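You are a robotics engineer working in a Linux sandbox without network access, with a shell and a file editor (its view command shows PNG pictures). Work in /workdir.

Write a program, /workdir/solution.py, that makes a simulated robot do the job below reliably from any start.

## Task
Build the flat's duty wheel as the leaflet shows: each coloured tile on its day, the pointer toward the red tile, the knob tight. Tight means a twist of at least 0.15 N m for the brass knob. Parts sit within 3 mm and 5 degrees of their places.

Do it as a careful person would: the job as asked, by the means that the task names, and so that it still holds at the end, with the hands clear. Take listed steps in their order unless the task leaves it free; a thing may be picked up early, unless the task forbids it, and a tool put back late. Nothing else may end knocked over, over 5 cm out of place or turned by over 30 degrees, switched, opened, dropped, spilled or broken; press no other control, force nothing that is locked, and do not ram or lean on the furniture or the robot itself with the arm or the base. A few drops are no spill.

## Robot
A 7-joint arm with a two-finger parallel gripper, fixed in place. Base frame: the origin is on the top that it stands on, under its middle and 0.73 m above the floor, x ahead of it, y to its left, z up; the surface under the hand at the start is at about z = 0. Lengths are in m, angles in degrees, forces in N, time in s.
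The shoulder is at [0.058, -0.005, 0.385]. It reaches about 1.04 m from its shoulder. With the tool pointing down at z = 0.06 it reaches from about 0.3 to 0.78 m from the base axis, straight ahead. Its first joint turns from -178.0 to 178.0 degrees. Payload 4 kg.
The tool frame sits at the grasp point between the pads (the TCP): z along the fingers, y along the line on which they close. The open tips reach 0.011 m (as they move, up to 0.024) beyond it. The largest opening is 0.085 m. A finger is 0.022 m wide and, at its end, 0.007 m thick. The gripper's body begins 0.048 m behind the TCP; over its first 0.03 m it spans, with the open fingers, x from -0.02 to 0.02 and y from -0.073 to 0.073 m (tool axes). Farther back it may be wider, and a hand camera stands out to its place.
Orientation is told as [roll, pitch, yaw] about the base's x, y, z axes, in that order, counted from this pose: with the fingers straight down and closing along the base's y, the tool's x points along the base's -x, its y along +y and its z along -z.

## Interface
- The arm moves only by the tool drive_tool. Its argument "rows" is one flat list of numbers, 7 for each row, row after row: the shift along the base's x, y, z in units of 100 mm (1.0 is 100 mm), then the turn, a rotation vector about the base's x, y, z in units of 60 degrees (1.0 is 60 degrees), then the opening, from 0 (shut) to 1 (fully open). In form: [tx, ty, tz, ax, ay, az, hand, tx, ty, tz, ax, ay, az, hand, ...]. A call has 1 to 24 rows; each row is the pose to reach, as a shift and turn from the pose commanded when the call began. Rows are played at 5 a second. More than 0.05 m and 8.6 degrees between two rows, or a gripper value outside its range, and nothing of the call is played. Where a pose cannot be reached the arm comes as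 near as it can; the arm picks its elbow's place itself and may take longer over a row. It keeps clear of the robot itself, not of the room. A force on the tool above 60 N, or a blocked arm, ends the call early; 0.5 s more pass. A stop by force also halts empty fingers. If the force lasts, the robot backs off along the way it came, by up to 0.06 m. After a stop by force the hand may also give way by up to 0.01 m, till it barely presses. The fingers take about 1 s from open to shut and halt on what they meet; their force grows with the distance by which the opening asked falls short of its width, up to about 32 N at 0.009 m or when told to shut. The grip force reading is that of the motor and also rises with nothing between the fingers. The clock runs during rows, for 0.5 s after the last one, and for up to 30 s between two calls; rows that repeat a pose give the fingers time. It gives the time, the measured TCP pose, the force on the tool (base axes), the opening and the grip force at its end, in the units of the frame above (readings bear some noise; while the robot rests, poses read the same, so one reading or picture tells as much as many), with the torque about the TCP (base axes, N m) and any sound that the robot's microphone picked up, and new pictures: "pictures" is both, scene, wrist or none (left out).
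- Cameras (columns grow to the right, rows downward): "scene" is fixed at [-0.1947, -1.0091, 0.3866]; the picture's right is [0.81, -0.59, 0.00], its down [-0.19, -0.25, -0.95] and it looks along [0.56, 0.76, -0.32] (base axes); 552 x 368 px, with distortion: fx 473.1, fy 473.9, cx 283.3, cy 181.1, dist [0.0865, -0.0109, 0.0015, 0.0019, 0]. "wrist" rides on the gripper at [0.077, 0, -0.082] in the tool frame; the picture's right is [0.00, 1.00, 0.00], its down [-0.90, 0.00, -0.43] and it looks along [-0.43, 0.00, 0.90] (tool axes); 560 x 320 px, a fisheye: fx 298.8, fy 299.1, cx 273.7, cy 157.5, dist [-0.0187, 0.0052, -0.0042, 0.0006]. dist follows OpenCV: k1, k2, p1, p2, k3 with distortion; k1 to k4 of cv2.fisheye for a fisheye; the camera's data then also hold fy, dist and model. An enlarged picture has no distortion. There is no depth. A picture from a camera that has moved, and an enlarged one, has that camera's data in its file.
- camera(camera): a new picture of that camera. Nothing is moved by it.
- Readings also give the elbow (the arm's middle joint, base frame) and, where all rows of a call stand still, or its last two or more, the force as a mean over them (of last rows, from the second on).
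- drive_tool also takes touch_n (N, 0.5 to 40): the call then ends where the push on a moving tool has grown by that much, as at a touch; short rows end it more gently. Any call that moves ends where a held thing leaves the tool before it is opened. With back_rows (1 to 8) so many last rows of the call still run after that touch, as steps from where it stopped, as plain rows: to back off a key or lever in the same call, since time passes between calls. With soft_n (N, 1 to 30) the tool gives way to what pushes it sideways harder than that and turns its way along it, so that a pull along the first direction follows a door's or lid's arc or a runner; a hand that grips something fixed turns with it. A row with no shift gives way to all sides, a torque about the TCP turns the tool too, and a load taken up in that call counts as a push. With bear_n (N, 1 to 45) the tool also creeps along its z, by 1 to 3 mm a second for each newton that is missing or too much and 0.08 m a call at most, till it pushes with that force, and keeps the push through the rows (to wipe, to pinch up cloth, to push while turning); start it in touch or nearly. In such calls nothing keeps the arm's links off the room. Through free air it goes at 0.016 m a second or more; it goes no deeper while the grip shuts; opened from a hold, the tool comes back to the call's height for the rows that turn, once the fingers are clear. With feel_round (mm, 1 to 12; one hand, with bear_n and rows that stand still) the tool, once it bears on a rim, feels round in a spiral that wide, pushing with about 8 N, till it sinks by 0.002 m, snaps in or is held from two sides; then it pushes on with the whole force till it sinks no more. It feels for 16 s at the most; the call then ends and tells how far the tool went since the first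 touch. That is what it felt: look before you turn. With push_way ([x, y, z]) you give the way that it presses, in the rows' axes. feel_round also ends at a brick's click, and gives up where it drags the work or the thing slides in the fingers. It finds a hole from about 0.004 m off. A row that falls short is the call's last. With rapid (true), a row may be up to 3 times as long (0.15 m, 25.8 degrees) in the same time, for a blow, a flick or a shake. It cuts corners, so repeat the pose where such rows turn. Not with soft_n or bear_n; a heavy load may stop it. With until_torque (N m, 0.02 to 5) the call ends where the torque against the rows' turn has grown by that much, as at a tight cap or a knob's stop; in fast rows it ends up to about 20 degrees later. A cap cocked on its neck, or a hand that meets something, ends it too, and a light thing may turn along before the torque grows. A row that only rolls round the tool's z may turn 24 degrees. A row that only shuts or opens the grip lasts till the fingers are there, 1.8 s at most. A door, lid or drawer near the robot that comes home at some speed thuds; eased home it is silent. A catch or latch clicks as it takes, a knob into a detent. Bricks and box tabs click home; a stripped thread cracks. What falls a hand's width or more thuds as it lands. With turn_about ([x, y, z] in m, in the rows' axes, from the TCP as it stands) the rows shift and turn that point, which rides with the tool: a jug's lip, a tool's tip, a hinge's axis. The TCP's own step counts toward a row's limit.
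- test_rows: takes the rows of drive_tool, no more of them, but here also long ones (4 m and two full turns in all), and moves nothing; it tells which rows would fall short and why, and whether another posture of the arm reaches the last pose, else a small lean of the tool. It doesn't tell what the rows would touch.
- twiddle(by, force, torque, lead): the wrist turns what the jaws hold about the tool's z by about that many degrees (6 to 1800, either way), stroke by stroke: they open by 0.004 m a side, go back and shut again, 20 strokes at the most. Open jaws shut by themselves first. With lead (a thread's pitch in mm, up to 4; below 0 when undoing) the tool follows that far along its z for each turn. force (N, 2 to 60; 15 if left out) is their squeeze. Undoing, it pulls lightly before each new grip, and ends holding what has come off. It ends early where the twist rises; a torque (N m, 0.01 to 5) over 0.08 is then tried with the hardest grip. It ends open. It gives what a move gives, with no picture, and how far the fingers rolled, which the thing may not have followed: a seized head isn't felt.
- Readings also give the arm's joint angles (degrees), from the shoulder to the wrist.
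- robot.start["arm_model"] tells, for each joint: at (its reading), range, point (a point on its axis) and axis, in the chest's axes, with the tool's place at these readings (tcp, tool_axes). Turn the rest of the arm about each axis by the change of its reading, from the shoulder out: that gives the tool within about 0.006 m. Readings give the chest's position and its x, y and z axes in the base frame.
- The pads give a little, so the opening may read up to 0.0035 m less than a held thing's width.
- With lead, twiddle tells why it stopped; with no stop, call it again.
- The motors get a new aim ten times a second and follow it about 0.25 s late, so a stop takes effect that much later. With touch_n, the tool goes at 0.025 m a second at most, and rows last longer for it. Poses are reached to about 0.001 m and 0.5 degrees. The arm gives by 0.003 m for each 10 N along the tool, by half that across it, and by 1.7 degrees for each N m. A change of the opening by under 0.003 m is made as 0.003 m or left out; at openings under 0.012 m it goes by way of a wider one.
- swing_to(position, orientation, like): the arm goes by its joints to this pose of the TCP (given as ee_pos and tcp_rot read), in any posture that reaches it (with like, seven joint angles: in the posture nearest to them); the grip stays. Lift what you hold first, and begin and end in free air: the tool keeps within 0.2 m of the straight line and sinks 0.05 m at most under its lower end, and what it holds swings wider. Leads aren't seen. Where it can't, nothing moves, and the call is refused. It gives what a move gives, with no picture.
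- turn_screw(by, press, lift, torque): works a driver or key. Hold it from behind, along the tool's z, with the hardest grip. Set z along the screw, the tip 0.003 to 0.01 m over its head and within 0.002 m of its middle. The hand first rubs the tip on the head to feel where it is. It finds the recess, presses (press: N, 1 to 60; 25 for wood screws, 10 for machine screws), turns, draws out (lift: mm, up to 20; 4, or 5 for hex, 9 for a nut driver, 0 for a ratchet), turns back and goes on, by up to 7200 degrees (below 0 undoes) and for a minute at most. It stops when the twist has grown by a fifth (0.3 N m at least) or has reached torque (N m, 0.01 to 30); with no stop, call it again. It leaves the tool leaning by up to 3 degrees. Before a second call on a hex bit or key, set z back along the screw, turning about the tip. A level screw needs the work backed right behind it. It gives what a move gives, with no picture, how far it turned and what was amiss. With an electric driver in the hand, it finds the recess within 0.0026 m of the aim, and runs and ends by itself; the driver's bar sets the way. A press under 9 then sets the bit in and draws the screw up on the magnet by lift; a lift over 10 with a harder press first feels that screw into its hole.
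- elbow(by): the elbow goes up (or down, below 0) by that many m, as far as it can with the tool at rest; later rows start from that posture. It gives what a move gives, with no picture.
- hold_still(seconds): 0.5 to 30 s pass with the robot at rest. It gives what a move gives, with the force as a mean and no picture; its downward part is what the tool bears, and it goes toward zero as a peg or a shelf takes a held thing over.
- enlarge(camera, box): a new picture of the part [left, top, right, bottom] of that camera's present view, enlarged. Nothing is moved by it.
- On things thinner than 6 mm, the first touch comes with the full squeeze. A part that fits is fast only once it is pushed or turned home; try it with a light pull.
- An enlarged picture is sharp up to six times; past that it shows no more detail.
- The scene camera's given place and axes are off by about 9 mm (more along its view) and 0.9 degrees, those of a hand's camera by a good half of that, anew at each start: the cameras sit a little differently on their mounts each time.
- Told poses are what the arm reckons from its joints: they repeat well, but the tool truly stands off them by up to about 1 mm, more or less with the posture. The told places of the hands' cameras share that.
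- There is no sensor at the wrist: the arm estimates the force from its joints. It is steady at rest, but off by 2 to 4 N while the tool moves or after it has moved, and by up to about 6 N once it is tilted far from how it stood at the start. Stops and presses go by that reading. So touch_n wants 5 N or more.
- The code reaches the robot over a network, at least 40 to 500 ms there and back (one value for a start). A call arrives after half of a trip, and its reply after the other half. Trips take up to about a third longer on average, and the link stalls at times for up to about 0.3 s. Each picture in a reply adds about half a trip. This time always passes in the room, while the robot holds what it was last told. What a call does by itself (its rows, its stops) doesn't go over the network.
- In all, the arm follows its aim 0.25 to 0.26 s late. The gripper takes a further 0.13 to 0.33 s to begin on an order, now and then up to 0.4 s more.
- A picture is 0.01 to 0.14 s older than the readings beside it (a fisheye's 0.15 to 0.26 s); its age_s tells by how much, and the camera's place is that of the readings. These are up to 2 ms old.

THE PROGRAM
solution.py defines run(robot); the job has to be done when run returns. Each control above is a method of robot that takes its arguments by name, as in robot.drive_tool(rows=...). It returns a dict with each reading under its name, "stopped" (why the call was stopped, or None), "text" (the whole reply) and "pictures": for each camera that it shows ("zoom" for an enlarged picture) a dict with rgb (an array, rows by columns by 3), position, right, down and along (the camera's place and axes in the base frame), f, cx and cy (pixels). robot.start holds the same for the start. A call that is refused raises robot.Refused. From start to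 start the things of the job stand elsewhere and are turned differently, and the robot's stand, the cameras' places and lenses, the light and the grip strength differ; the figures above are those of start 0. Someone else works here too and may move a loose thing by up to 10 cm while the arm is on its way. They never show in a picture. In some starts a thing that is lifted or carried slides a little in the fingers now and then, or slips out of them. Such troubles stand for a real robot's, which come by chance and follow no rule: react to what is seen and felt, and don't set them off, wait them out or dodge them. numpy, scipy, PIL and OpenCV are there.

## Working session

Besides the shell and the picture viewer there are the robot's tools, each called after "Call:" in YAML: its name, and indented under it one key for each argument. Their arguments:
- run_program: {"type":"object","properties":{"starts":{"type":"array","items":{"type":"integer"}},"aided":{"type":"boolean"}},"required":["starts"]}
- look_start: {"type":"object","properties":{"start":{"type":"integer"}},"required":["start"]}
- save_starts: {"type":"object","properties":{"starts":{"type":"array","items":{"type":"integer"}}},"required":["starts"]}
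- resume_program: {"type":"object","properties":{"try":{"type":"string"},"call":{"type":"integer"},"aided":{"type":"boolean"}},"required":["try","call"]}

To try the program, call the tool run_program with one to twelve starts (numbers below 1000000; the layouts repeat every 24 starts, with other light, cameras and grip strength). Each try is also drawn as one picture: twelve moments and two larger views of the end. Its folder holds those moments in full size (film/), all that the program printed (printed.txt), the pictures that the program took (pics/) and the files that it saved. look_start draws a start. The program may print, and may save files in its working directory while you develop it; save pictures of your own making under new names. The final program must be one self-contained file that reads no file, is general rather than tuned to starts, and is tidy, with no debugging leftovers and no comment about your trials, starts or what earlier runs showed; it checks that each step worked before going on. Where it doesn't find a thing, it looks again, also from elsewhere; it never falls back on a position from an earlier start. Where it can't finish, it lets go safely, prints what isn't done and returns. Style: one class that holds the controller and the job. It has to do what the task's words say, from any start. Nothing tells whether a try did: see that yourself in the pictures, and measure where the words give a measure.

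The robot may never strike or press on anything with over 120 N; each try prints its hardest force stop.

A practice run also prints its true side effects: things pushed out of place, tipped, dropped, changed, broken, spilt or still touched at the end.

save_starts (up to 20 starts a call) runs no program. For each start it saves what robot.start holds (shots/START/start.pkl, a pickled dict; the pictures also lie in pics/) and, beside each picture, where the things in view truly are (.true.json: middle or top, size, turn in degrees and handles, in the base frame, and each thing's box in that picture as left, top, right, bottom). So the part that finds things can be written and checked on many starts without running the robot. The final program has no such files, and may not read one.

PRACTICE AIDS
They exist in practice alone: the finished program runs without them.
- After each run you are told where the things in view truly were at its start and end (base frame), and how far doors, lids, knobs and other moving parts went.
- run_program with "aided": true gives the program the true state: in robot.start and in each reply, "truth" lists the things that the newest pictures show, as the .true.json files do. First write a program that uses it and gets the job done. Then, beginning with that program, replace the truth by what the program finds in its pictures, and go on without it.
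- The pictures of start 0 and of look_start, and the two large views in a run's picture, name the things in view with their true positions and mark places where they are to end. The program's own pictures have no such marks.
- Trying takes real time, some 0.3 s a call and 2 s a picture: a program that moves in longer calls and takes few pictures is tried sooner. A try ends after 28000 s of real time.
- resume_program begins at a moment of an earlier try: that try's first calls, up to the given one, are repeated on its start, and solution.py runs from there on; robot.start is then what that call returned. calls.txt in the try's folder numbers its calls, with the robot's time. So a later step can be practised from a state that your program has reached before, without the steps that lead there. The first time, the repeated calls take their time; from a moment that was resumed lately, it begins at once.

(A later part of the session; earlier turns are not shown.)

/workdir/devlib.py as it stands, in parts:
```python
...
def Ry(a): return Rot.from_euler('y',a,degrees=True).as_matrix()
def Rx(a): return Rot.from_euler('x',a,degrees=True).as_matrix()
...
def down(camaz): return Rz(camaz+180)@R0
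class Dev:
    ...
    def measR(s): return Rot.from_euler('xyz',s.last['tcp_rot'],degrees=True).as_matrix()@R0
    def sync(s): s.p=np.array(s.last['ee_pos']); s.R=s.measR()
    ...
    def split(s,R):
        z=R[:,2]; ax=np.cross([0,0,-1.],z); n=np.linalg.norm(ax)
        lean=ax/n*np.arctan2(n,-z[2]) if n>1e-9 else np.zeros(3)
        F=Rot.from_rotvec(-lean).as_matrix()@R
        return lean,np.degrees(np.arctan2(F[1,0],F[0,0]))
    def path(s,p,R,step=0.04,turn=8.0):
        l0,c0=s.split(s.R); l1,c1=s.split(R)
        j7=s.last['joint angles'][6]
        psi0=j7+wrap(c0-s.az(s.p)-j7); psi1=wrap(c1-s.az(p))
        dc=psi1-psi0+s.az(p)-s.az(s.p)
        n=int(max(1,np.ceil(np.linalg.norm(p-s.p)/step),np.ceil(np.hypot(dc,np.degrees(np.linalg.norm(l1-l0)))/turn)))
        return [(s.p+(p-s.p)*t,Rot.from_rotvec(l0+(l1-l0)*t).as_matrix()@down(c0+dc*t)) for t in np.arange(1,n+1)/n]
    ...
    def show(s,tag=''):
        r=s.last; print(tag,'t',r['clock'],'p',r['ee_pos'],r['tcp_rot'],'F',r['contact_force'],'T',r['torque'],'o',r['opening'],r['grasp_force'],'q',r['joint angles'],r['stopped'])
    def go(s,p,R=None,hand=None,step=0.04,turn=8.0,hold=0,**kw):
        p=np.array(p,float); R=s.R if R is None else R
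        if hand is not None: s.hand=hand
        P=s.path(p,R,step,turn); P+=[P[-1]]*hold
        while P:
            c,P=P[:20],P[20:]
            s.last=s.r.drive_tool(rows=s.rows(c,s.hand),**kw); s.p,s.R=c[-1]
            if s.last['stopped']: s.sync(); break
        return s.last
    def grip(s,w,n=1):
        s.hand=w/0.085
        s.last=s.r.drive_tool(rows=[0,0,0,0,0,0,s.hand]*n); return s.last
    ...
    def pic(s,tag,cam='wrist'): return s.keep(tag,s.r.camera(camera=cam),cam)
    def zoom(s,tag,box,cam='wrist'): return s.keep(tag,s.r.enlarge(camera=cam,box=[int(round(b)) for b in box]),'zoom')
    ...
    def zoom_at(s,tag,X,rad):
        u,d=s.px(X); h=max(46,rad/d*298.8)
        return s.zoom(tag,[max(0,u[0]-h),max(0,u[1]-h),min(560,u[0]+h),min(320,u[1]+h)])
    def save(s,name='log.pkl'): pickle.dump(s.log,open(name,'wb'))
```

View /workdir/m1.png

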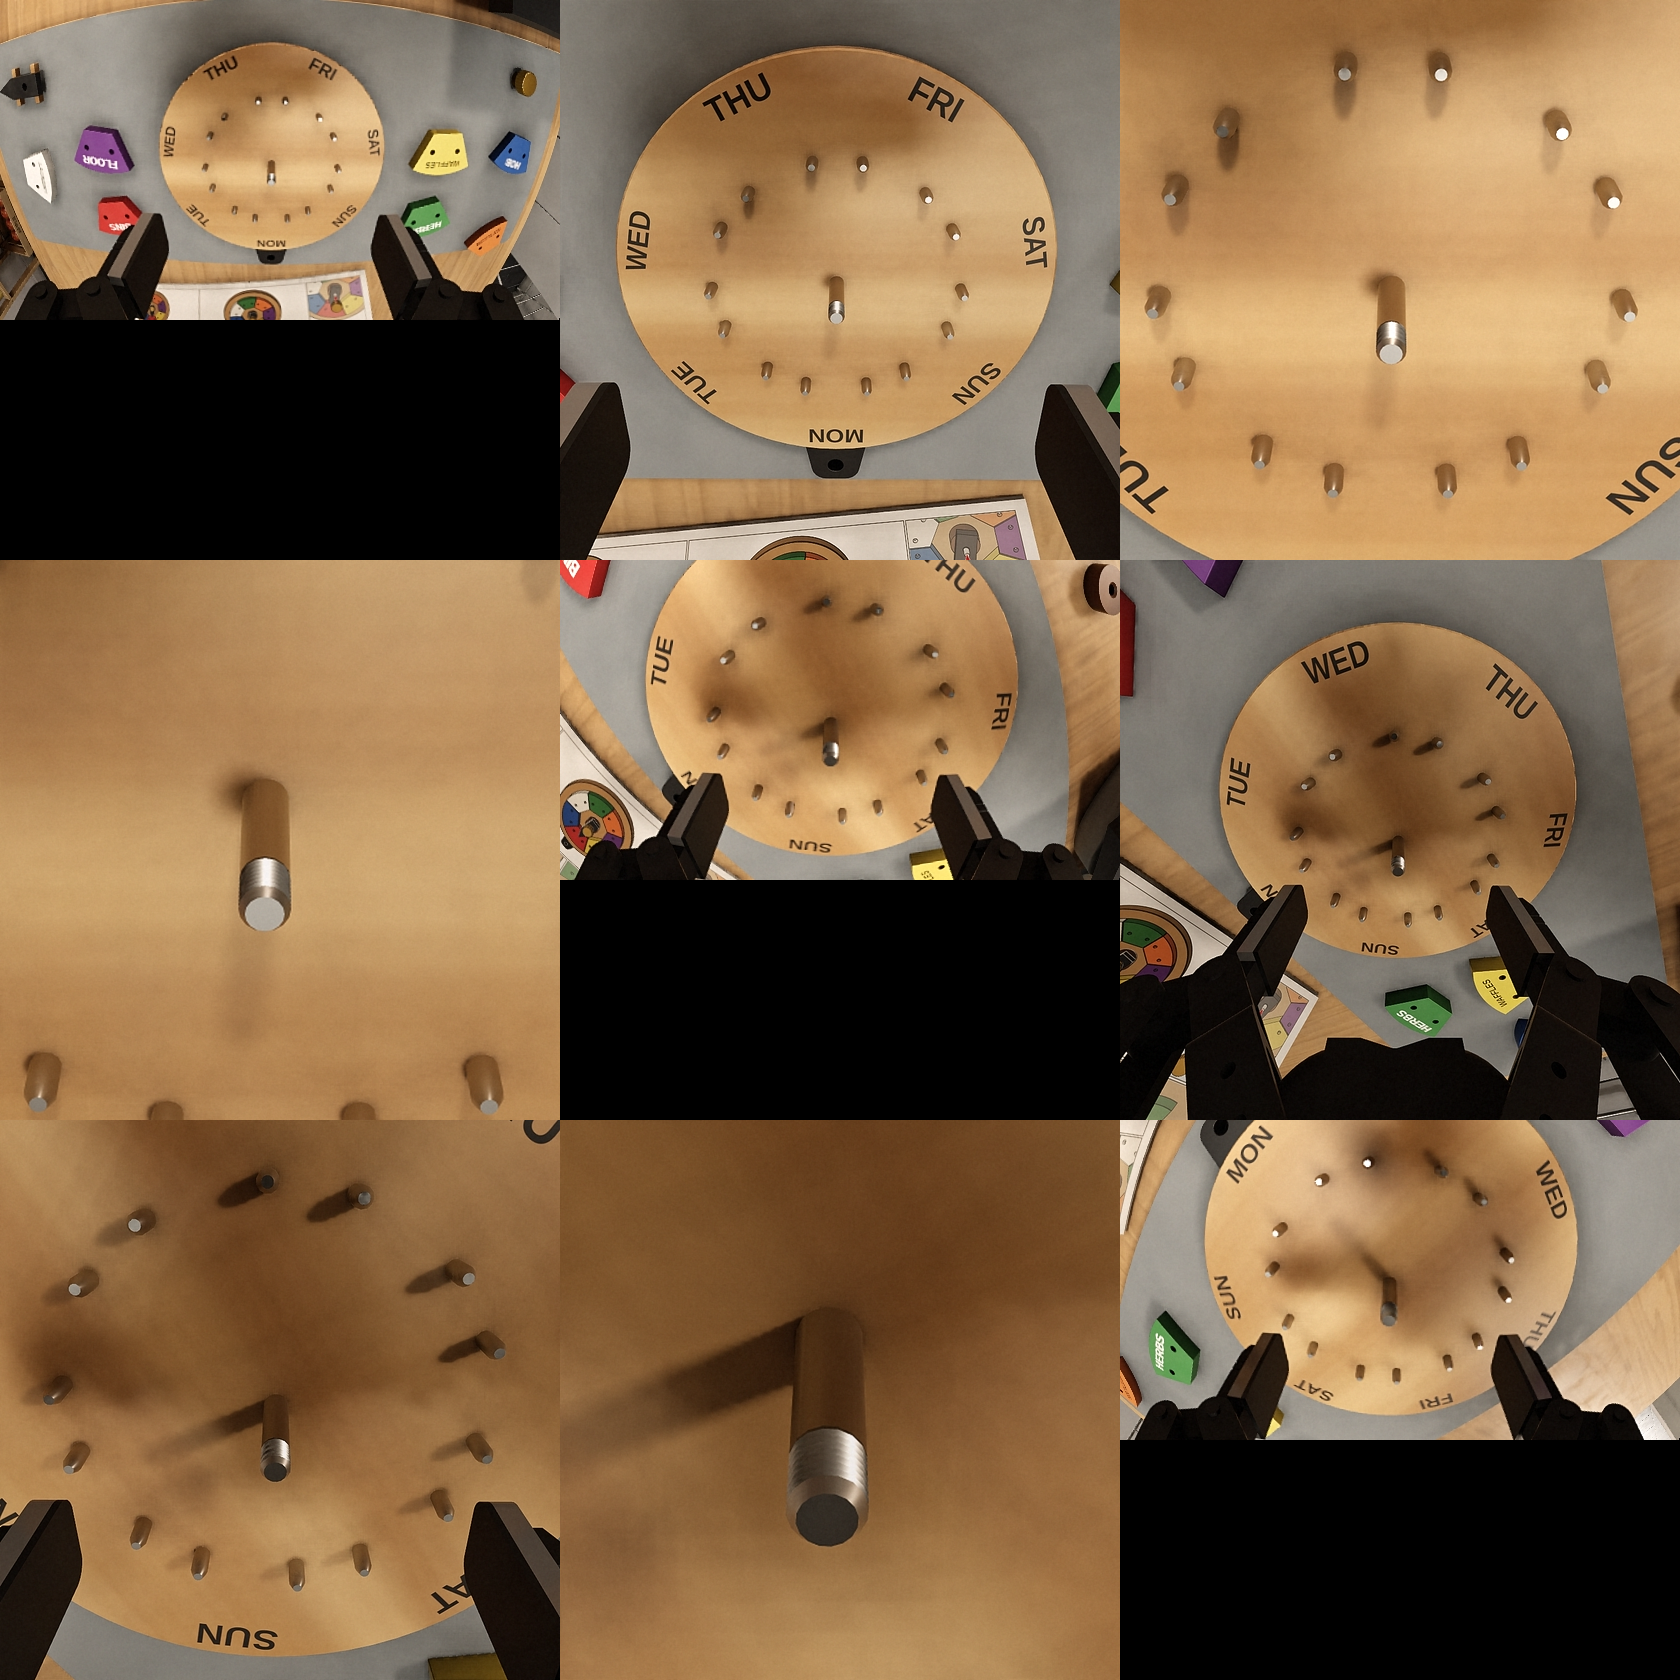

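```bash
cd /workdir; cat > cal0.py <<'E'
import pickle,numpy as np,cv2,sys
from scipy.optimize import least_squares
from scipy.spatial.transform import Rotation as Rot
from scipy import ndimage as ndi
L=pickle.load(open(sys.argv[1],'rb'))
V=[p for p in L if p['tag'].startswith('pins')]
def cam(p,he):
    R=np.array([p['right'],p['down'],p['along']]).T; u,_,vt=np.linalg.svd(R); R=u@vt
    return R@Rot.from_rotvec(he[3:6]).as_matrix(), p['position']+R@he[:3]
def proj(p,X,he,dw=None):
    R,t=cam(p,he); c=(X-t)@R
    return c[:,:2]/c[:,2:]*p['f']*(1+he[6])+[p['cx'],p['cy']]
def model(g):
    cx,cy,yaw,r,half,zp,zs=g
    a=yaw+np.array([k*2*np.pi/7+s*half for k in range(7) for s in(-1,1)])
    return np.vstack([np.c_[cx+r*np.cos(a),cy+r*np.sin(a),np.full(14,zp)],[[cx,cy,zs]]])
g=np.array([.295,-.325,0,.066,np.radians(15.4),.036,.065]); he=np.zeros(7)
def det(p,U,win):
    im=p['rgb'].astype(np.float32)+4; ch=(im[...,2]-im[...,0])/im.sum(2); out=[]
    R,t=cam(p,he); X=model(g)
    for k,u in enumerate(U):
        d=((X[k]-t)@R)[2]; rad=(0.0017 if k<14 else 0.003)*p['f']/d
        s=ndi.gaussian_filter(ch,rad*.55)-ndi.gaussian_filter(ch,rad*1.2)
        x,y=np.round(u).astype(int)
        if min(x,y)<win+2 or max(x,y)>557-win: out.append([np.nan]*2); continue
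        w=s[y-win:y+win+1,x-win:x+win+1]; j,i=np.unravel_index(w.argmax(),w.shape); j+=y-win;i+=x-win
        dx=.5*(s[j,i-1]-s[j,i+1])/(s[j,i-1]-2*s[j,i]+s[j,i+1]); dy=.5*(s[j-1,i]-s[j+1,i])/(s[j-1,i]-2*s[j,i]+s[j+1,i])
        out.append([i+dx,j+dy])
    return np.array(out)
for it,win in enumerate((28,12,6)):
    D=[det(p,proj(p,model(g),he),win) for p in V]
    def res(x):
        gg=np.r_[x[:7]]; h=np.r_[x[7:13],0]
        return np.nan_to_num(np.concatenate([(proj(p,model(gg),h)-d).ravel() for p,d in zip(V,D)]))
    s=least_squares(res,np.r_[g,he[:6]],loss='soft_l1',f_scale=1,x_scale=1e-3); g=s.x[:7]; he=np.r_[s.x[7:13],0]
    print(np.round(g,5),np.degrees(g[[2,4]]),np.round(he[:3]*1e3,2),np.degrees(he[3:6]).round(2),np.median(abs(s.fun)))
for p,d in zip(V,D):
    def r2(x): return np.nan_to_num((proj(p,model(g)+x,he)-d).ravel())
    s=least_squares(r2,np.zeros(3),loss='soft_l1',x_scale=1e-3); print(p['tag'],(s.x*1e3).round(2),np.median(abs(s.fun)).round(2),np.abs(s.fun).max().round(1),p['f'])
pickle.dump((g,he),open('cal0.pkl','wb'))
E
python3 cal0.py runs/004_start0/log.pkl
```

```text
[ 0.29582 -0.32511  0.00064  0.06843  0.26622  0.05346  0.07961] [ 0.03658245 15.25308813] [  0.35   6.42 -11.12] [ 0.13  0.43 -0.28] 0.33168960389180313
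[ 0.29584 -0.3251   0.00118  0.06843  0.26623  0.05313  0.07974] [ 0.0674235  15.25370963] [  0.34   6.26 -10.82] [ 0.13  0.43 -0.31] 0.31823619114238966
[ 0.29584 -0.32511  0.00121  0.06843  0.26623  0.05321  0.0798 ] [ 0.06957782 15.25370564] [  0.34   6.3  -10.88] [ 0.13  0.43 -0.31] 0.31847110124779476
pins0 [ 0.17 -0.02 -0.17] 0.17 0.4 1033.3
pins1 [ 0.01 -0.04 -0.55] 0.11 0.4 1033.3
pins2 [-0.04 -0.04  0.02] 0.12 0.3 1033.3
pins3 [ 0.18 -0.02  0.41] 0.13 0.3 1033.3
pins4 [-0.18 -0.06  0.18] 0.15 0.3 1033.3
pins5 [ 0.04 -0.09  0.08] 0.15 3.4 524.0
pins6 [ 0.11 -0.05  0.15] 0.12 0.9 524.0
pins7 [-0.05 -0.23 -0.21] 0.15 0.8 524.0
```

```bash
cd /workdir
cat > solution.py <<'E'
import sys,os
sys.path.insert(0,'/workdir')
from devlib import *
def run(robot):
    d=Dev(robot)
    C=np.array([0.295,-0.325,0.03])
    def look(X,az,dist,tilt=0,roll=0):
        R=down(az)@Ry(tilt)@Rx(roll)
        cam=np.array([0.077,0,-0.082]); al=np.array([-0.25,0,0.968])
        d.go(np.array(X)-R@(cam+al*dist),R,hold=1)
    d.go([0.33,-0.325,0.33],down(180))
    for k,(az,dist,t,r) in enumerate([(-150,0.25,0,0),(-150,0.25,20,0),(-100,0.25,-20,0),(-60,0.25,0,20),(-60,0.25,0,-20),(30,0.25,0,0),(60,0.22,20,0)]):
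        look(C,az,dist,t,r); d.show(str(az))
        d.zoom_at('wheel%d'%k,C,0.125)
        d.zoom_at('pins%d'%k,C,0.08)
    for nm,X,rad in (('purple',[0.285,-0.525,0.016],0.05),('pointer',[0.195,-0.642,0.023],0.05),('collar',[0.059,-0.312,0.009],0.03)):
        for az in (-10,-150):
            look(X,az,0.2,0); d.show(nm); d.zoom_at(nm,X,rad)
    d.go([0.3,-0.3,0.2],down(-45))
    X=np.array([0.185,-0.015,0.021])
    for az,t in ((0,20),(0,35)):
        look(X,az,0.2,t); d.show('knob'); d.zoom_at('knob',X,0.03)
    d.go([0.3,-0.3,0.2],down(-45))
    R=down(-99); X=np.array([0.285,-0.525,0.016])
    d.go([X[0],X[1],0.08],R,hand=0.068/0.085); d.pic('hover'); d.zoom_at('hoverz',X,0.05)
    d.go([X[0],X[1],0.031],R); d.show('down'); d.pic('down')
    d.grip(0.0); d.show('shut')
    d.go([X[0],X[1],0.09],R); d.show('lift'); d.pic('held'); d.zoom_at('heldz',d.p+[0,0,-0.012],0.05)
    R=down(-90); P=np.array([0.2958+0.069,-0.325,0.075])
    d.go(P,R); d.show('over'); d.pic('over'); d.zoom_at('overz',d.p+[0,0,-0.012],0.06); d.zoom_at('side',P,0.06) ; d.zoom('scene',[250,150,400,250],'scene')
    d.go(P+[0,0,-0.03],R,touch_n=8); d.show('touch'); d.zoom('scene',[250,170,380,250],'scene'); d.zoom_at('inz',d.p+[0,0,-0.012],0.06)
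    d.save()
E
```

```text
(no output)
```

Call:
run_program:
  starts: [0]
  aided: true

```text
start 0: the program ran to its end; ended at 78 s after 57 calls; force stops 0; side effects: none; picture: runs/005_start0/film.png
truly, at the start (base frame, m): red duty tile middle [0.38, -0.525, 0.016], turned -82.0 degrees; blue duty tile middle [0.285, 0.005, 0.016], turned -102.0 degrees; white duty tile middle [0.321, -0.65, 0.016], turned -12.0 degrees; green duty tile middle [0.38, -0.125, 0.016], turned -76.0 degrees; orange duty tile middle [0.433, 0.019, 0.016], turned 123.0 degrees; purple duty tile middle [0.285, -0.525, 0.016], turned -99.0 degrees; yellow duty tile middle [0.285, -0.125, 0.016], turned -87.0 degrees; wooden collar middle [0.059, -0.312, 0.009], turned -150.0 degrees; black pointer middle [0.195, -0.642, 0.023], turned -180.0 degrees; brass knob middle [0.185, -0.015, 0.021], turned -90.0 degrees; duty wheel leaflet middle [0.604, -0.382, 0.133], turned -82.0 degrees; duty wheel base middle [0.309, -0.325, 0.037], turned -90.0 degrees; grey craft mat middle [0.295, -0.325, 0.009], turned -90.0 degrees
truly, at the end (base frame, m): red duty tile middle [0.38, -0.525, 0.016], turned -82.0 degrees; blue duty tile middle [0.285, 0.005, 0.016], turned -102.0 degrees; white duty tile middle [0.321, -0.65, 0.016], turned -12.0 degrees; green duty tile middle [0.38, -0.125, 0.016], turned -76.0 degrees; orange duty tile middle [0.433, 0.019, 0.016], turned 123.0 degrees; purple duty tile middle [0.285, -0.525, 0.016], turned -99.0 degrees; yellow duty tile middle [0.285, -0.125, 0.016], turned -87.0 degrees; wooden collar middle [0.059, -0.312, 0.009], turned -150.0 degrees; black pointer middle [0.195, -0.642, 0.023], turned -180.0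 degrees; brass knob middle [0.185, -0.015, 0.021], turned -90.0 degrees; duty wheel leaflet middle [0.604, -0.382, 0.133], turned -82.0 degrees; duty wheel base middle [0.309, -0.325, 0.037], turned -90.0 degrees; grey craft mat middle [0.295, -0.325, 0.009], turned -90.0 degrees
, 47.6, -42.8] None
30 t 19.6 p [0.2824, -0.3328, 0.1898] [0.2, -0.1, -150.0] F [0.4, 0.8, 1.0] T [-0.15, -0.05, 0.04] o 0.085 0.0 q [-79.2, 34.4, -32.6, 112.1, 27.8, 41.2, 59.9] None
60 t 22.4 p [0.2623, -0.3827, 0.1457] [0.0, 20.1, -120.0] F [0.3, 0.8, 1.1] T [-0.21, -0.1, 0.07] o 0.085 0.1 q [-100.0, 56.5, -47.8, 94.4, 26.3, 56.4, 106.7] None
purple t 26.3 p [0.2593, -0.5205, 0.128] [0.0, -0.1, 169.9] F [-0.4, 0.2, 0.3] T [-0.02, -0.02, 0.04] o 0.085 0.0 q [-79.6, 52.9, -19.2, 81.2, 20.3, 49.5, 44.1] None
purple t 31.3 p [0.3084, -0.5114, 0.1273] [0.0, -0.1, 29.7] F [0.1, 0.0, 0.8] T [-0.06, -0.07, 0.14] o 0.085 0.0 q [-54.9, 52.7, 17.4, 79.6, -18.1, 50.5, -72.9] None
pointer t 36.3 p [0.1684, -0.6376, 0.1345] [0.0, 0.0, 169.9] F [1.0, 1.4, 1.6] T [-0.08, 0.01, 0.03] o 0.085 0.0 q [-87.1, 62.4, -16.9, 56.0, 16.7, 63.8, 61.5] None
pointer t 41.3 p [0.2186, -0.6287, 0.1347] [0.0, 0.0, 29.8] F [-0.2, 0.2, 0.3] T [-0.04, -0.06, 0.15] o 0.085 0.0 q [-70.3, 61.4, 14.2, 56.3, -13.9, 63.8, -66.8] None
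collar t 46.3 p [0.0329, -0.3074, 0.1211] [-0.1, -0.1, 170.0] F [0.4, 0.2, -0.1] T [-0.02, -0.05, 0.01] o 0.085 0.0 q [-108.0, 35.2, -17.1, 131.9, 35.2, 17.3, 49.9] None
collar t 51.3 p [0.0817, -0.2988, 0.1208] [-0.3, 0.0, 29.9] F [-2.2, -0.4, 1.3] T [-0.02, -0.51, 0.1] o 0.085 0.0 q [-77.8, 33.2, 11.3, 134.6, -27.3, 13.9, -36.4] None
knob t 57.7 p [0.2279, -0.1847, 0.1664] [-3.8, 7.3, 153.0] F [0.4, -0.8, 0.9] T [0.09, 0.06, 0.11] o 0.085 0.0 q [-77.0, 23.3, -25.9, 145.1, 20.6, 9.4, 6.5] None
knob t 59.1 p [0.2279, -0.1848, 0.1664] [-3.8, 7.3, 153.0] F [0.2, -0.8, 0.7] T [0.1, 0.02, 0.08] o 0.085 0.0 q [-77.0, 23.3, -25.9, 145.0, 20.5, 9.4, 6.5] None
down t 66.4 p [0.4155, -0.4572, 0.2107] [10.7, -23.0, 107.4] F [0.3, -0.1, 1.9] T [-0.05, -0.19, -0.09] o 0.0683 0.1 q [-50.8, 71.0, 2.3, 24.6, 0.1, 109.6, -18.3] None
shut t 68.8 p [0.4155, -0.4574, 0.211] [10.7, -22.9, 107.4] F [0.0, -0.2, 1.6] T [-0.01, -0.18, -0.1] o 0.0 25.6 q [-50.9, 70.9, 2.3, 24.7, 0.1, 109.4, -18.3] None
lift t 70.3 p [0.4149, -0.4569, 0.2695] [10.5, -22.5, 107.5] F [-1.9, 0.1, 1.0] T [-0.08, -0.29, 0.02] o 0.0 25.5 q [-50.9, 69.3, 2.5, 17.6, 0.0, 117.8, -18.1] None
over t 73.1 p [0.4957, -0.2578, 0.2547] [11.0, -22.7, 116.3] F [-0.3, -0.4, 0.9] T [0.0, -0.11, -0.01] o 0.0 25.5 q [-32.2, 53.6, -0.4, 54.9, -1.8, 96.5, -29.5] None
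touch t 76.7 p [0.4952, -0.2576, 0.2248] [10.9, -22.9, 116.2] F [-0.3, 1.0, 2.3] T [-0.1, -0.2, 0.0] o 0.0 25.5 q [-32.3, 55.4, -0.4, 56.9, -2.0, 92.8, -29.2] None
```

```bash
cd /workdir
python3 - <<'E'
s=open('devlib.py').read()
s=s.replace("if s.last['stopped']: s.sync(); break","if s.last['stopped'] or np.linalg.norm(s.p-s.last['ee_pos'])>0.003 or Rot.from_matrix(s.R@s.measR().T).magnitude()>0.03:\n                print('SHORT',[l for l in s.last['text'].split('\\n') if ':' not in l[:16] or 'stop' in l],[k for k in s.last][12:]); s.sync(); break")
open('devlib.py','w').write(s)
E
cat > solution.py <<'E'
import sys,os
sys.path.insert(0,'/workdir')
from devlib import *
def run(robot):
    d=Dev(robot)
    def look(X,az,dist,tilt=0,roll=0):
        R=down(az)@Ry(tilt)@Rx(roll)
        cam=np.array([0.077,0,-0.082]); al=np.array([-0.25,0,0.968])
        d.go(np.array(X)-R@(cam+al*dist),R,hold=1)
    d.go([0.33,-0.325,0.3],down(-150))
    d.go([0.33,-0.2,0.2],down(-45))
    X=np.array([0.185,-0.015,0.021])
    for az,t in ((0,-25),(-20,-40)):
        look(X,az,0.2,t); d.show('knob'); d.zoom_at('knob',X,0.03)
    d.go([0.3,-0.3,0.2],down(-45))
    R=down(-99); X=np.array([0.285,-0.525,0.016])
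    d.go([X[0],X[1],0.08],R,hand=0.068/0.085); d.pic('hover'); d.zoom_at('hoverz',X,0.05)
    d.go([X[0],X[1],0.033],R); d.show('down'); d.pic('down')
    d.grip(0.0); d.show('shut')
    d.go([X[0],X[1],0.09],R); d.show('lift'); d.pic('held'); d.zoom_at('heldz',d.p+[0,0,-0.012],0.05)
    R=down(-90); P=np.array([0.2958+0.069,-0.325,0.075])
    d.go(P,R); d.show('over'); d.pic('over'); d.zoom_at('overz',d.p+[0,0,-0.012],0.06); d.zoom('scene',[250,150,400,250],'scene')
    d.go(P+[0,0,-0.03],R,touch_n=8); d.show('touch'); print(d.last['text']); d.zoom('scene',[250,170,380,250],'scene'); d.zoom_at('inz',d.p+[0,0,-0.012],0.06)
    d.save()
E
```

```text
(no output)
```

Call:
run_program:
  starts: [0]

```text
start 0: the program ran to its end; ended at 28 s after 23 calls; force stops 0; side effects: duty floor is still touched; picture: runs/006_start0/film.png
truly, at the start (base frame, m): red duty tile middle [0.38, -0.525, 0.016], turned -82.0 degrees; blue duty tile middle [0.285, 0.005, 0.016], turned -102.0 degrees; white duty tile middle [0.321, -0.65, 0.016], turned -12.0 degrees; green duty tile middle [0.38, -0.125, 0.016], turned -76.0 degrees; orange duty tile middle [0.433, 0.019, 0.016], turned 123.0 degrees; purple duty tile middle [0.285, -0.525, 0.016], turned -99.0 degrees; yellow duty tile middle [0.285, -0.125, 0.016], turned -87.0 degrees; wooden collar middle [0.059, -0.312, 0.009], turned -150.0 degrees; black pointer middle [0.195, -0.642, 0.023], turned -180.0 degrees; brass knob middle [0.185, -0.015, 0.021], turned -90.0 degrees; duty wheel leaflet middle [0.604, -0.382, 0.133], turned -82.0 degrees; duty wheel base middle [0.309, -0.325, 0.037], turned -90.0 degrees; grey craft mat middle [0.295, -0.325, 0.009], turned -90.0 degrees
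truly, at the end (base frame, m): red duty tile middle [0.38, -0.525, 0.016], turned -82.0 degrees; blue duty tile middle [0.285, 0.005, 0.016], turned -102.0 degrees; white duty tile middle [0.321, -0.65, 0.016], turned -12.0 degrees; green duty tile middle [0.38, -0.125, 0.016], turned -76.0 degrees; orange duty tile middle [0.433, 0.019, 0.016], turned 123.0 degrees; purple duty tile middle [0.365, -0.325, 0.034], turned -90.0 degrees; yellow duty tile middle [0.285, -0.125, 0.016], turned -87.0 degrees; wooden collar middle [0.059, -0.312, 0.009], turned -150.0 degrees; black pointer middle [0.195, -0.642, 0.023], turned -180.0 degrees; brass knob middle [0.185, -0.015, 0.021], turned -90.0 degrees; duty wheel base middle [0.309, -0.325, 0.037], turned -90.0 degrees; grey craft mat middle [0.295, -0.325, 0.009], turned -90.0 degrees; duty wheel leaflet middle [0.604, -0.382, 0.133], turned -82.0 degrees
knob t 7.4 p [0.207, -0.0155, 0.1335] [0.2, -25.2, 179.8] F [0.1, -0.8, 0.6] T [0.22, -0.08, 0.08] o 0.085 0.0 q [-21.3, 38.9, -24.2, 137.5, 25.8, 35.0, -26.5] None
knob t 9.7 p [0.233, -0.0328, 0.1238] [0.2, -40.2, 159.8] F [-1.8, 1.4, 1.8] T [-0.19, -0.3, 0.11] o 0.085 0.1 q [-31.7, 50.8, -22.4, 120.1, 14.1, 53.3, -22.0] None
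down t 17.4 p [0.2853, -0.5259, 0.0335] [-0.2, -0.2, 81.0] F [0.2, 0.0, 2.3] T [-0.1, -0.11, 0.05] o 0.0683 0.0 q [-67.7, 61.8, -1.1, 78.4, 1.1, 39.9, -32.6] None
shut t 20.1 p [0.285, -0.5255, 0.0335] [-0.3, -0.1, 81.0] F [0.6, 0.0, 2.1] T [-0.07, -0.02, 0.02] o 0.0523 31.9 q [-67.7, 61.7, -1.1, 78.6, 1.1, 39.6, -32.6] None
lift t 21.2 p [0.2843, -0.5248, 0.0905] [-0.1, 0.0, 81.0] F [0.5, 0.3, -1.0] T [-0.06, 0.02, -0.09] o 0.0523 31.6 q [-67.4, 55.7, -0.7, 79.2, 0.8, 45.1, -32.6] None
over t 24.0 p [0.3648, -0.3249, 0.076] [-0.2, 0.1, 90.0] F [-0.8, -1.3, 0.5] T [0.17, -0.14, 0.12] o 0.0523 31.6 q [-47.8, 47.5, -1.1, 107.2, 1.9, 25.1, -44.7] None
SHORT ["joints allow a turn about the tool's z of: [190.0, -280.0]", "stopped in row 1: the force on the tool changed by as much as was asked; the commanded pose now lies on the row's line, as far along as the tool got"] ['chest position', 'chest axes', 'stopped in row 1', 'pictures']
touch t 27.4 p [0.3647, -0.3254, 0.0513] [-0.1, 0.0, 90.0] F [-1.2, -1.0, 3.0] T [0.25, -0.14, 0.14] o 0.0523 31.5 q [-47.8, 50.7, -1.0, 106.9, 1.7, 22.3, -44.4] stopped in row 1: the force on the tool changed by as much as was asked; the commanded pose now lies on the row's line, as far along as the tool got
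clock: 27.4
ee_pos: [0.3647, -0.3254, 0.0513]
tcp_rot: [-0.1, 0.0, 90.0]
contact_force: [-1.2, -1.0, 3.0]
torque: [0.25, -0.14, 0.14]
opening: 0.0523
grasp_force: 31.5
joint angles: [-47.8, 50.7, -1.0, 106.9, 1.7, 22.3, -44.4]
elbow: [0.275, -0.2448, 0.6511]
joints allow a turn about the tool's z of: [190.0, -280.0]
chest position: [-0.0001, -0.0001, 0.3848]
chest axes: [[1.0, 0.0, 0.0], [0.0, 1.0, 0.0], [0.0, 0.0, 1.0]]
stopped in row 1: the force on the tool changed by as much as was asked; the commanded pose now lies on the row's line, as far along as the tool got
```

```bash
cd /workdir; python3 - <<'E'
import pickle
from PIL import Image
A=pickle.load(open('runs/005_start0/log.pkl','rb')); B=pickle.load(open('runs/006_start0/log.pkl','rb'))
ims=[p for p in A if p['tag'] in('purple','pointer','collar')]
ims=[ims[0],ims[2],ims[4]]+[p for p in B if p['tag'] in ('knob','hoverz','heldz','overz','inz')]
W=Image.new('RGB',(560*3,560*3))
for k,p in enumerate(ims): W.paste(Image.fromarray(p['rgb']),((k%3)*560,(k//3)*560))
W.resize((1400,1400),Image.LANCZOS).save('m1.png')
E
sed -e 's/\.036,\.065/.038,.065/' -e 's/(28,12,6)/(30,20,12,6)/' cal0.py > cal1.py; python3 cal1.py runs/005_start0/log.pkl
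```

```text
[ 0.29582 -0.32512  0.0023   0.06846  0.26627  0.03825  0.06476] [ 0.13165977 15.2563695 ] [ 0.5  -0.08  2.52] [ 0.2   0.41 -0.38] 0.23454724125892312
[ 0.29582 -0.32512  0.00232  0.06844  0.26628  0.03826  0.06471] [ 0.13287024 15.25696357] [ 0.5  -0.11  2.6 ] [ 0.2   0.41 -0.38] 0.23417549237217372
[ 0.29582 -0.32512  0.00233  0.06844  0.26628  0.03826  0.06471] [ 0.13327511 15.25698451] [ 0.5  -0.11  2.6 ] [ 0.2   0.41 -0.38] 0.23406363237346284
[ 0.29582 -0.32513  0.00275  0.06843  0.26628  0.03827  0.06473] [ 0.15766434 15.25699493] [ 0.56 -0.11  2.6 ] [ 0.2   0.4  -0.41] 0.22163272919389954
pins0 [-0.05 -0.13 -0.04] 0.12 3.1 761.5
pins1 [-0.03  0.1  -0.31] 0.06 0.5 761.5
pins2 [0.05 0.02 0.33] 0.09 0.5 761.5
pins3 [-0.11 -0.13  0.17] 0.11 0.4 761.5
pins4 [ 0.05 -0.11  0.02] 0.13 0.6 761.5
pins5 [-0.06  0.09 -0.16] 0.09 0.3 761.5
pins6 [ 0.02 -0.05 -0.02] 0.12 1.1 657.0
```

View /workdir/m1.png

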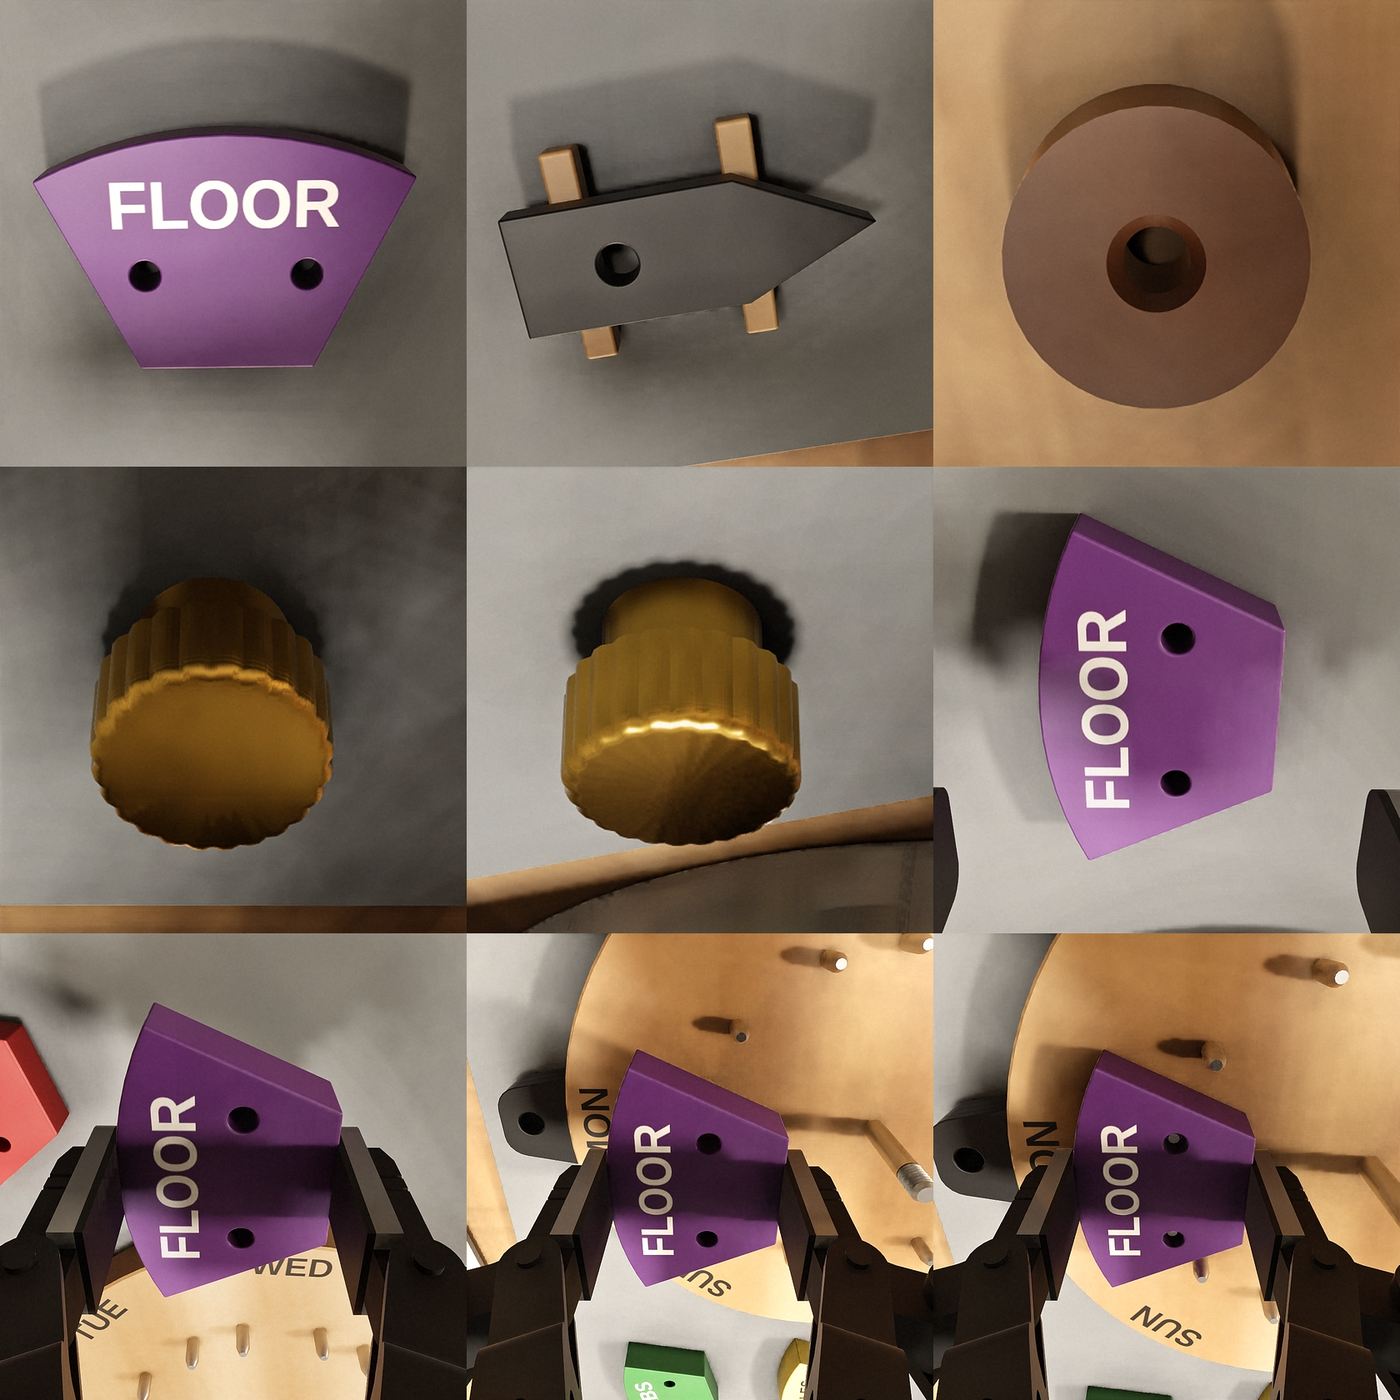

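```bash
cd /workdir
cat > meas.py <<'E'
import pickle,numpy as np
from scipy.spatial.transform import Rotation as Rot
g,he=pickle.load(open('cal0.pkl','rb'))
def cam(p,he):
    R=np.array([p['right'],p['down'],p['along']]).T; u,_,vt=np.linalg.svd(R); R=u@vt
    return R@Rot.from_rotvec(he[3:6]).as_matrix(), p['position']+R@he[:3]
def back(p,U,z):
    R,t=cam(p,he); U=np.array(U,float); d=np.c_[(U-[p['cx'],p['cy']])/p['f'],np.ones(len(U))]@R.T
    return t+d*((z-t[2])/d[:,2:])
A=pickle.load(open('runs/005_start0/log.pkl','rb'))
ims=[p for p in A if p['tag'] in('purple','pointer','collar')]
np.set_printoptions(precision=1,suppress=True)
X=back(ims[0],np.array([(34,181),(416,177),(313,366),(141,367),(225,135),(145,276),(306,273),(128.5,276),(161.5,276)])*1.2,0.0228)
m=X[5:7].mean(0); ex=(X[6]-X[5]);ex/=np.linalg.norm(ex); ey=np.cross([0,0,1],ex)
print(m*1e3,np.c_[(X-m)@ex,(X-m)@ey]*1e3)
X=back(ims[2],(np.array([(498,221),(731,181),(876,220),(751,303),(529,337),(618,264),(595,264),(641,264)])-[466.7,0])*1.2,0.0278); print(X[5]*1e3,(X-X[5])[:,:2]*1e3)
X=back(ims[4],(np.array([(1002,258),(1310,258),(1106,262),(1206,262),(1124,262),(1188,262)])-[933.3,0])*1.2,0.0178); print(X*1e3,np.linalg.norm(X[0::2]-X[1::2],axis=1)*1e3)
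E
python3 meas.py
cat > solution.py <<'E'
import sys,os
sys.path.insert(0,'/workdir')
from devlib import *
def run(robot):
    d=Dev(robot)
    C=np.array([0.2958,-0.3251,0])
    def tr(n): 
        r=robot.camera(camera='scene'); print([t for t in r['truth'] if any(k in t['name'] for k in n.split())])
    d.go([0.3,-0.325,0.2],down(-120))
    X=np.array([0.0596,-0.3122,0.027]); R=down(-90)
    d.go(X+[0,0,0.06],R,hand=0.06/0.085); d.go(X); d.grip(0); d.show('collar shut')
    d.go(X+[0,0,0.08]); d.zoom_at('collarheld',d.p+[0,0,-0.018],0.035)
    d.go(C+[0,0,0.1],down(-90)); d.zoom_at('collarover',d.p+[0,0,-0.025],0.05)
    d.go(C+[0,0,0.045],touch_n=10); d.show('collar down'); d.grip(0.05); d.go(C+[0,0,0.12]); d.zoom_at('collarin',C+[0,0,0.04],0.04); tr('collar')
    X=np.array([0.1955,-0.626,0.045]); R=down(-90)
    d.go(X+[0,0,0.07],R,hand=0.045/0.085); d.zoom_at('ptrhover',X+[0,-0.015,-0.02],0.05); d.go(X+[0,-0.015,0]); d.grip(0); d.show('ptr shut')
    d.go(d.p+[0,0,0.08]); d.zoom_at('ptrheld',d.p+[0,0,-0.02],0.05)
    d.go(C+[0.016,0,0.1],down(0)); d.zoom_at('ptrover',d.p+[0,0,-0.02],0.05)
    d.go(C+[0.016,0,0.066],touch_n=10); d.show('ptr down'); d.grip(0.04); d.go(C+[0,0,0.12]); d.zoom_at('ptrin',C+[0,0,0.05],0.06); tr('pointer')
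    X=np.array([0.1855,-0.015,0.028]); R=down(0)@Ry(-24); G=X-R[:,2]*0.014
    d.go([0.33,-0.05,0.15],down(0),hand=0.05/0.085); d.go(G-R[:,2]*0.07,R); d.zoom_at('knobhover',X,0.03); d.go(G); d.grip(0); d.show('knob shut'); d.zoom_at('knobheld',X,0.035)
    d.go(G+[0,0,0.04]); Y=np.array([0.2,-0.25,0]); 
    off=np.array([0.16,-0.045,0]); d.go(G+off+[0,0,0.04]); d.go(G+off-[0,0,0.003],touch_n=6); d.show('knob set'); d.grip(0.05); d.go(d.p+[0,0,0.07],down(0)); tr('knob')
    d.zoom_at('knobset',X+off,0.03)
    d.go(X+off+[0,0,0.07],down(0)); d.go(X+off+[0,0,0.017]); d.grip(0); d.show('knob shut2'); d.go(d.p+[0,0,0.07]); d.zoom_at('knobheld2',d.p+[0,0,-0.02],0.035); tr('knob')
    d.go(C+[0,0,0.112],down(-45)); d.zoom_at('knobover',d.p+[0,0,-0.03],0.04)
    d.go(C+[0,0,0.09],touch_n=6); d.show('knob down'); tr('knob pointer'); d.zoom('scene',[250,170,310,230],'scene')
    for k in range(4):
        r=robot.twiddle(by=1080,force=15,torque=0.25,lead=1.25); d.last=r; print(r['text']); tr('knob pointer')
    d.sync(); d.zoom('scene',[250,170,310,230],'scene')
    d.save()
E
```

```text
[ 281.8 -524.5   22.8] [[-40.2  21.2]
 [ 40.9  20.5]
 [ 20.  -22.4]
 [-20.3 -21.9]
 [  0.6  29.8]
 [-18.    0. ]
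 [ 18.    0. ]
 [-21.6   0.1]
 [-14.3  -0.1]]
[ 195.7 -625.4   27.8] [[ 13.8  23.9]
 [ 13.8 -27.7]
 [  0.3 -57.7]
 [-14.  -28.1]
 [-13.5  24. ]
 [  0.    0. ]
 [  0.9   5.1]
 [ -0.9  -5.1]]
[[  63.5 -293.    17.8]
 [  56.9 -332.5   17.8]
 [  60.7 -306.3   17.8]
 [  58.6 -319.1   17.8]
 [  60.3 -308.6   17.8]
 [  59.  -316.8   17.8]] [40.  13.   8.3]
```

Call:
run_program:
  starts: [0]
  aided: true

```text
start 0: the program ran to its end; ended at 267 s after 59 calls; force stops 0; side effects: none; picture: runs/007_start0/film.png
truly, at the start (base frame, m): red duty tile middle [0.38, -0.525, 0.016], turned -82.0 degrees; blue duty tile middle [0.285, 0.005, 0.016], turned -102.0 degrees; white duty tile middle [0.321, -0.65, 0.016], turned -12.0 degrees; green duty tile middle [0.38, -0.125, 0.016], turned -76.0 degrees; orange duty tile middle [0.433, 0.019, 0.016], turned 123.0 degrees; purple duty tile middle [0.285, -0.525, 0.016], turned -99.0 degrees; yellow duty tile middle [0.285, -0.125, 0.016], turned -87.0 degrees; wooden collar middle [0.059, -0.312, 0.009], turned -150.0 degrees; black pointer middle [0.195, -0.642, 0.023], turned -180.0 degrees; brass knob middle [0.185, -0.015, 0.021], turned -90.0 degrees; duty wheel leaflet middle [0.604, -0.382, 0.133], turned -82.0 degrees; duty wheel base middle [0.309, -0.325, 0.037], turned -90.0 degrees; grey craft mat middle [0.295, -0.325, 0.009], turned -90.0 degrees
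truly, at the end (base frame, m): red duty tile middle [0.38, -0.525, 0.016], turned -82.0 degrees; blue duty tile middle [0.285, 0.005, 0.016], turned -102.0 degrees; white duty tile middle [0.321, -0.65, 0.016], turned -12.0 degrees; green duty tile middle [0.38, -0.125, 0.016], turned -76.0 degrees; orange duty tile middle [0.433, 0.019, 0.016], turned 123.0 degrees; purple duty tile middle [0.285, -0.525, 0.016], turned -99.0 degrees; yellow duty tile middle [0.285, -0.125, 0.016], turned -87.0 degrees; wooden collar middle [0.297, -0.323, 0.035], turned -151.0 degrees; black pointer middle [0.313, -0.325, 0.049], turned -94.0 degrees; brass knob middle [0.296, -0.324, 0.067], turned -145.0 degrees; duty wheel base middle [0.31, -0.324, 0.037], turned -91.0 degrees; grey craft mat middle [0.295, -0.325, 0.009], turned -90.0 degrees; duty wheel leaflet middle [0.604, -0.382, 0.133], turned -82.0 degrees
, 0.082, 0.01], 'yaw': -93.0, 'tilt': 0, 'foot_top_z': [0.044, 0.054]}, {'name': 'brass knob', 'centre': [0.296, -0.324, 0.071], 'size': [0.032, 0.032, 0.026], 'yaw': -5.0, 'tilt': 0, 'foot_top_z': [0.058, 0.084]}]
clock: 196.0
ee_pos: [0.2966, -0.3236, 0.0921]
tcp_rot: [-0.5, -0.2, -94.8]
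contact_force: [0.7, 0.2, 1.8]
mean force: [0.67, 0.16, 1.76]
torque: [0.01, -0.01, 0.11]
opening: 0.048
grasp_force: 0.1
joint angles: [-17.4, 55.8, 55.7, 117.0, -66.6, 47.5, -160.5]
elbow: [0.3921, -0.1129, 0.6169]
chest position: [-0.0001, -0.0001, 0.3848]
chest axes: [[1.0, 0.0, 0.0], [0.0, 1.0, 0.0], [0.0, 0.0, 1.0]]
fingers rolled: 720.0
strokes: 5
[{'name': 'black pointer', 'centre': [0.313, -0.325, 0.049], 'size': [0.028, 0.082, 0.01], 'yaw': -94.0, 'tilt': 0, 'foot_top_z': [0.044, 0.054]}, {'name': 'brass knob', 'centre': [0.296, -0.324, 0.069], 'size': [0.032, 0.032, 0.026], 'yaw': -5.0, 'tilt': 0, 'foot_top_z': [0.056, 0.082]}]
clock: 252.3
ee_pos: [0.2964, -0.3238, 0.0901]
tcp_rot: [-0.1, 0.7, -5.2]
contact_force: [0.5, -0.5, 0.5]
mean force: [0.43, -0.41, 0.58]
torque: [0.0, -0.06, 0.12]
opening: 0.048
grasp_force: 0.0
joint angles: [-26.9, 48.8, 39.2, 116.4, -54.1, 35.2, -81.3]
elbow: [0.3411, -0.1511, 0.6589]
chest position: [-0.0001, -0.0001, 0.3848]
chest axes: [[1.0, 0.0, 0.0], [0.0, 1.0, 0.0], [0.0, 0.0, 1.0]]
fingers rolled: 476.0
strokes: 5
stopped: the twist at the wrist rose to the torque asked for
[{'name': 'black pointer', 'centre': [0.313, -0.325, 0.049], 'size': [0.028, 0.082, 0.01], 'yaw': -94.0, 'tilt': 0, 'foot_top_z': [0.044, 0.054]}, {'name': 'brass knob', 'centre': [0.296, -0.324, 0.067], 'size': [0.032, 0.032, 0.026], 'yaw': -141.0, 'tilt': 0, 'foot_top_z': [0.054, 0.08]}]
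clock: 265.9
ee_pos: [0.2966, -0.3238, 0.09]
tcp_rot: [0.0, 0.6, -9.4]
contact_force: [0.3, -0.3, 1.2]
mean force: [0.35, -0.42, 1.18]
torque: [0.04, -0.04, -0.02]
opening: 0.0472
grasp_force: 0.0
joint angles: [-26.4, 49.2, 40.2, 116.4, -55.0, 36.0, -84.8]
elbow: [0.345, -0.149, 0.6569]
chest position: [-0.0001, -0.0001, 0.3848]
chest axes: [[1.0, 0.0, 0.0], [0.0, 1.0, 0.0], [0.0, 0.0, 1.0]]
fingers rolled: 1.0
strokes: 2
stopped: the twist at the wrist rose to the torque asked for
[{'name': 'black pointer', 'centre': [0.313, -0.325, 0.049], 'size': [0.028, 0.082, 0.01], 'yaw': -94.0, 'tilt': 0, 'foot_top_z': [0.044, 0.054]}, {'name': 'brass knob', 'centre': [0.296, -0.324, 0.067], 'size': [0.032, 0.032, 0.026], 'yaw': -145.0, 'tilt': 0, 'foot_top_z': [0.054, 0.08]}]
```

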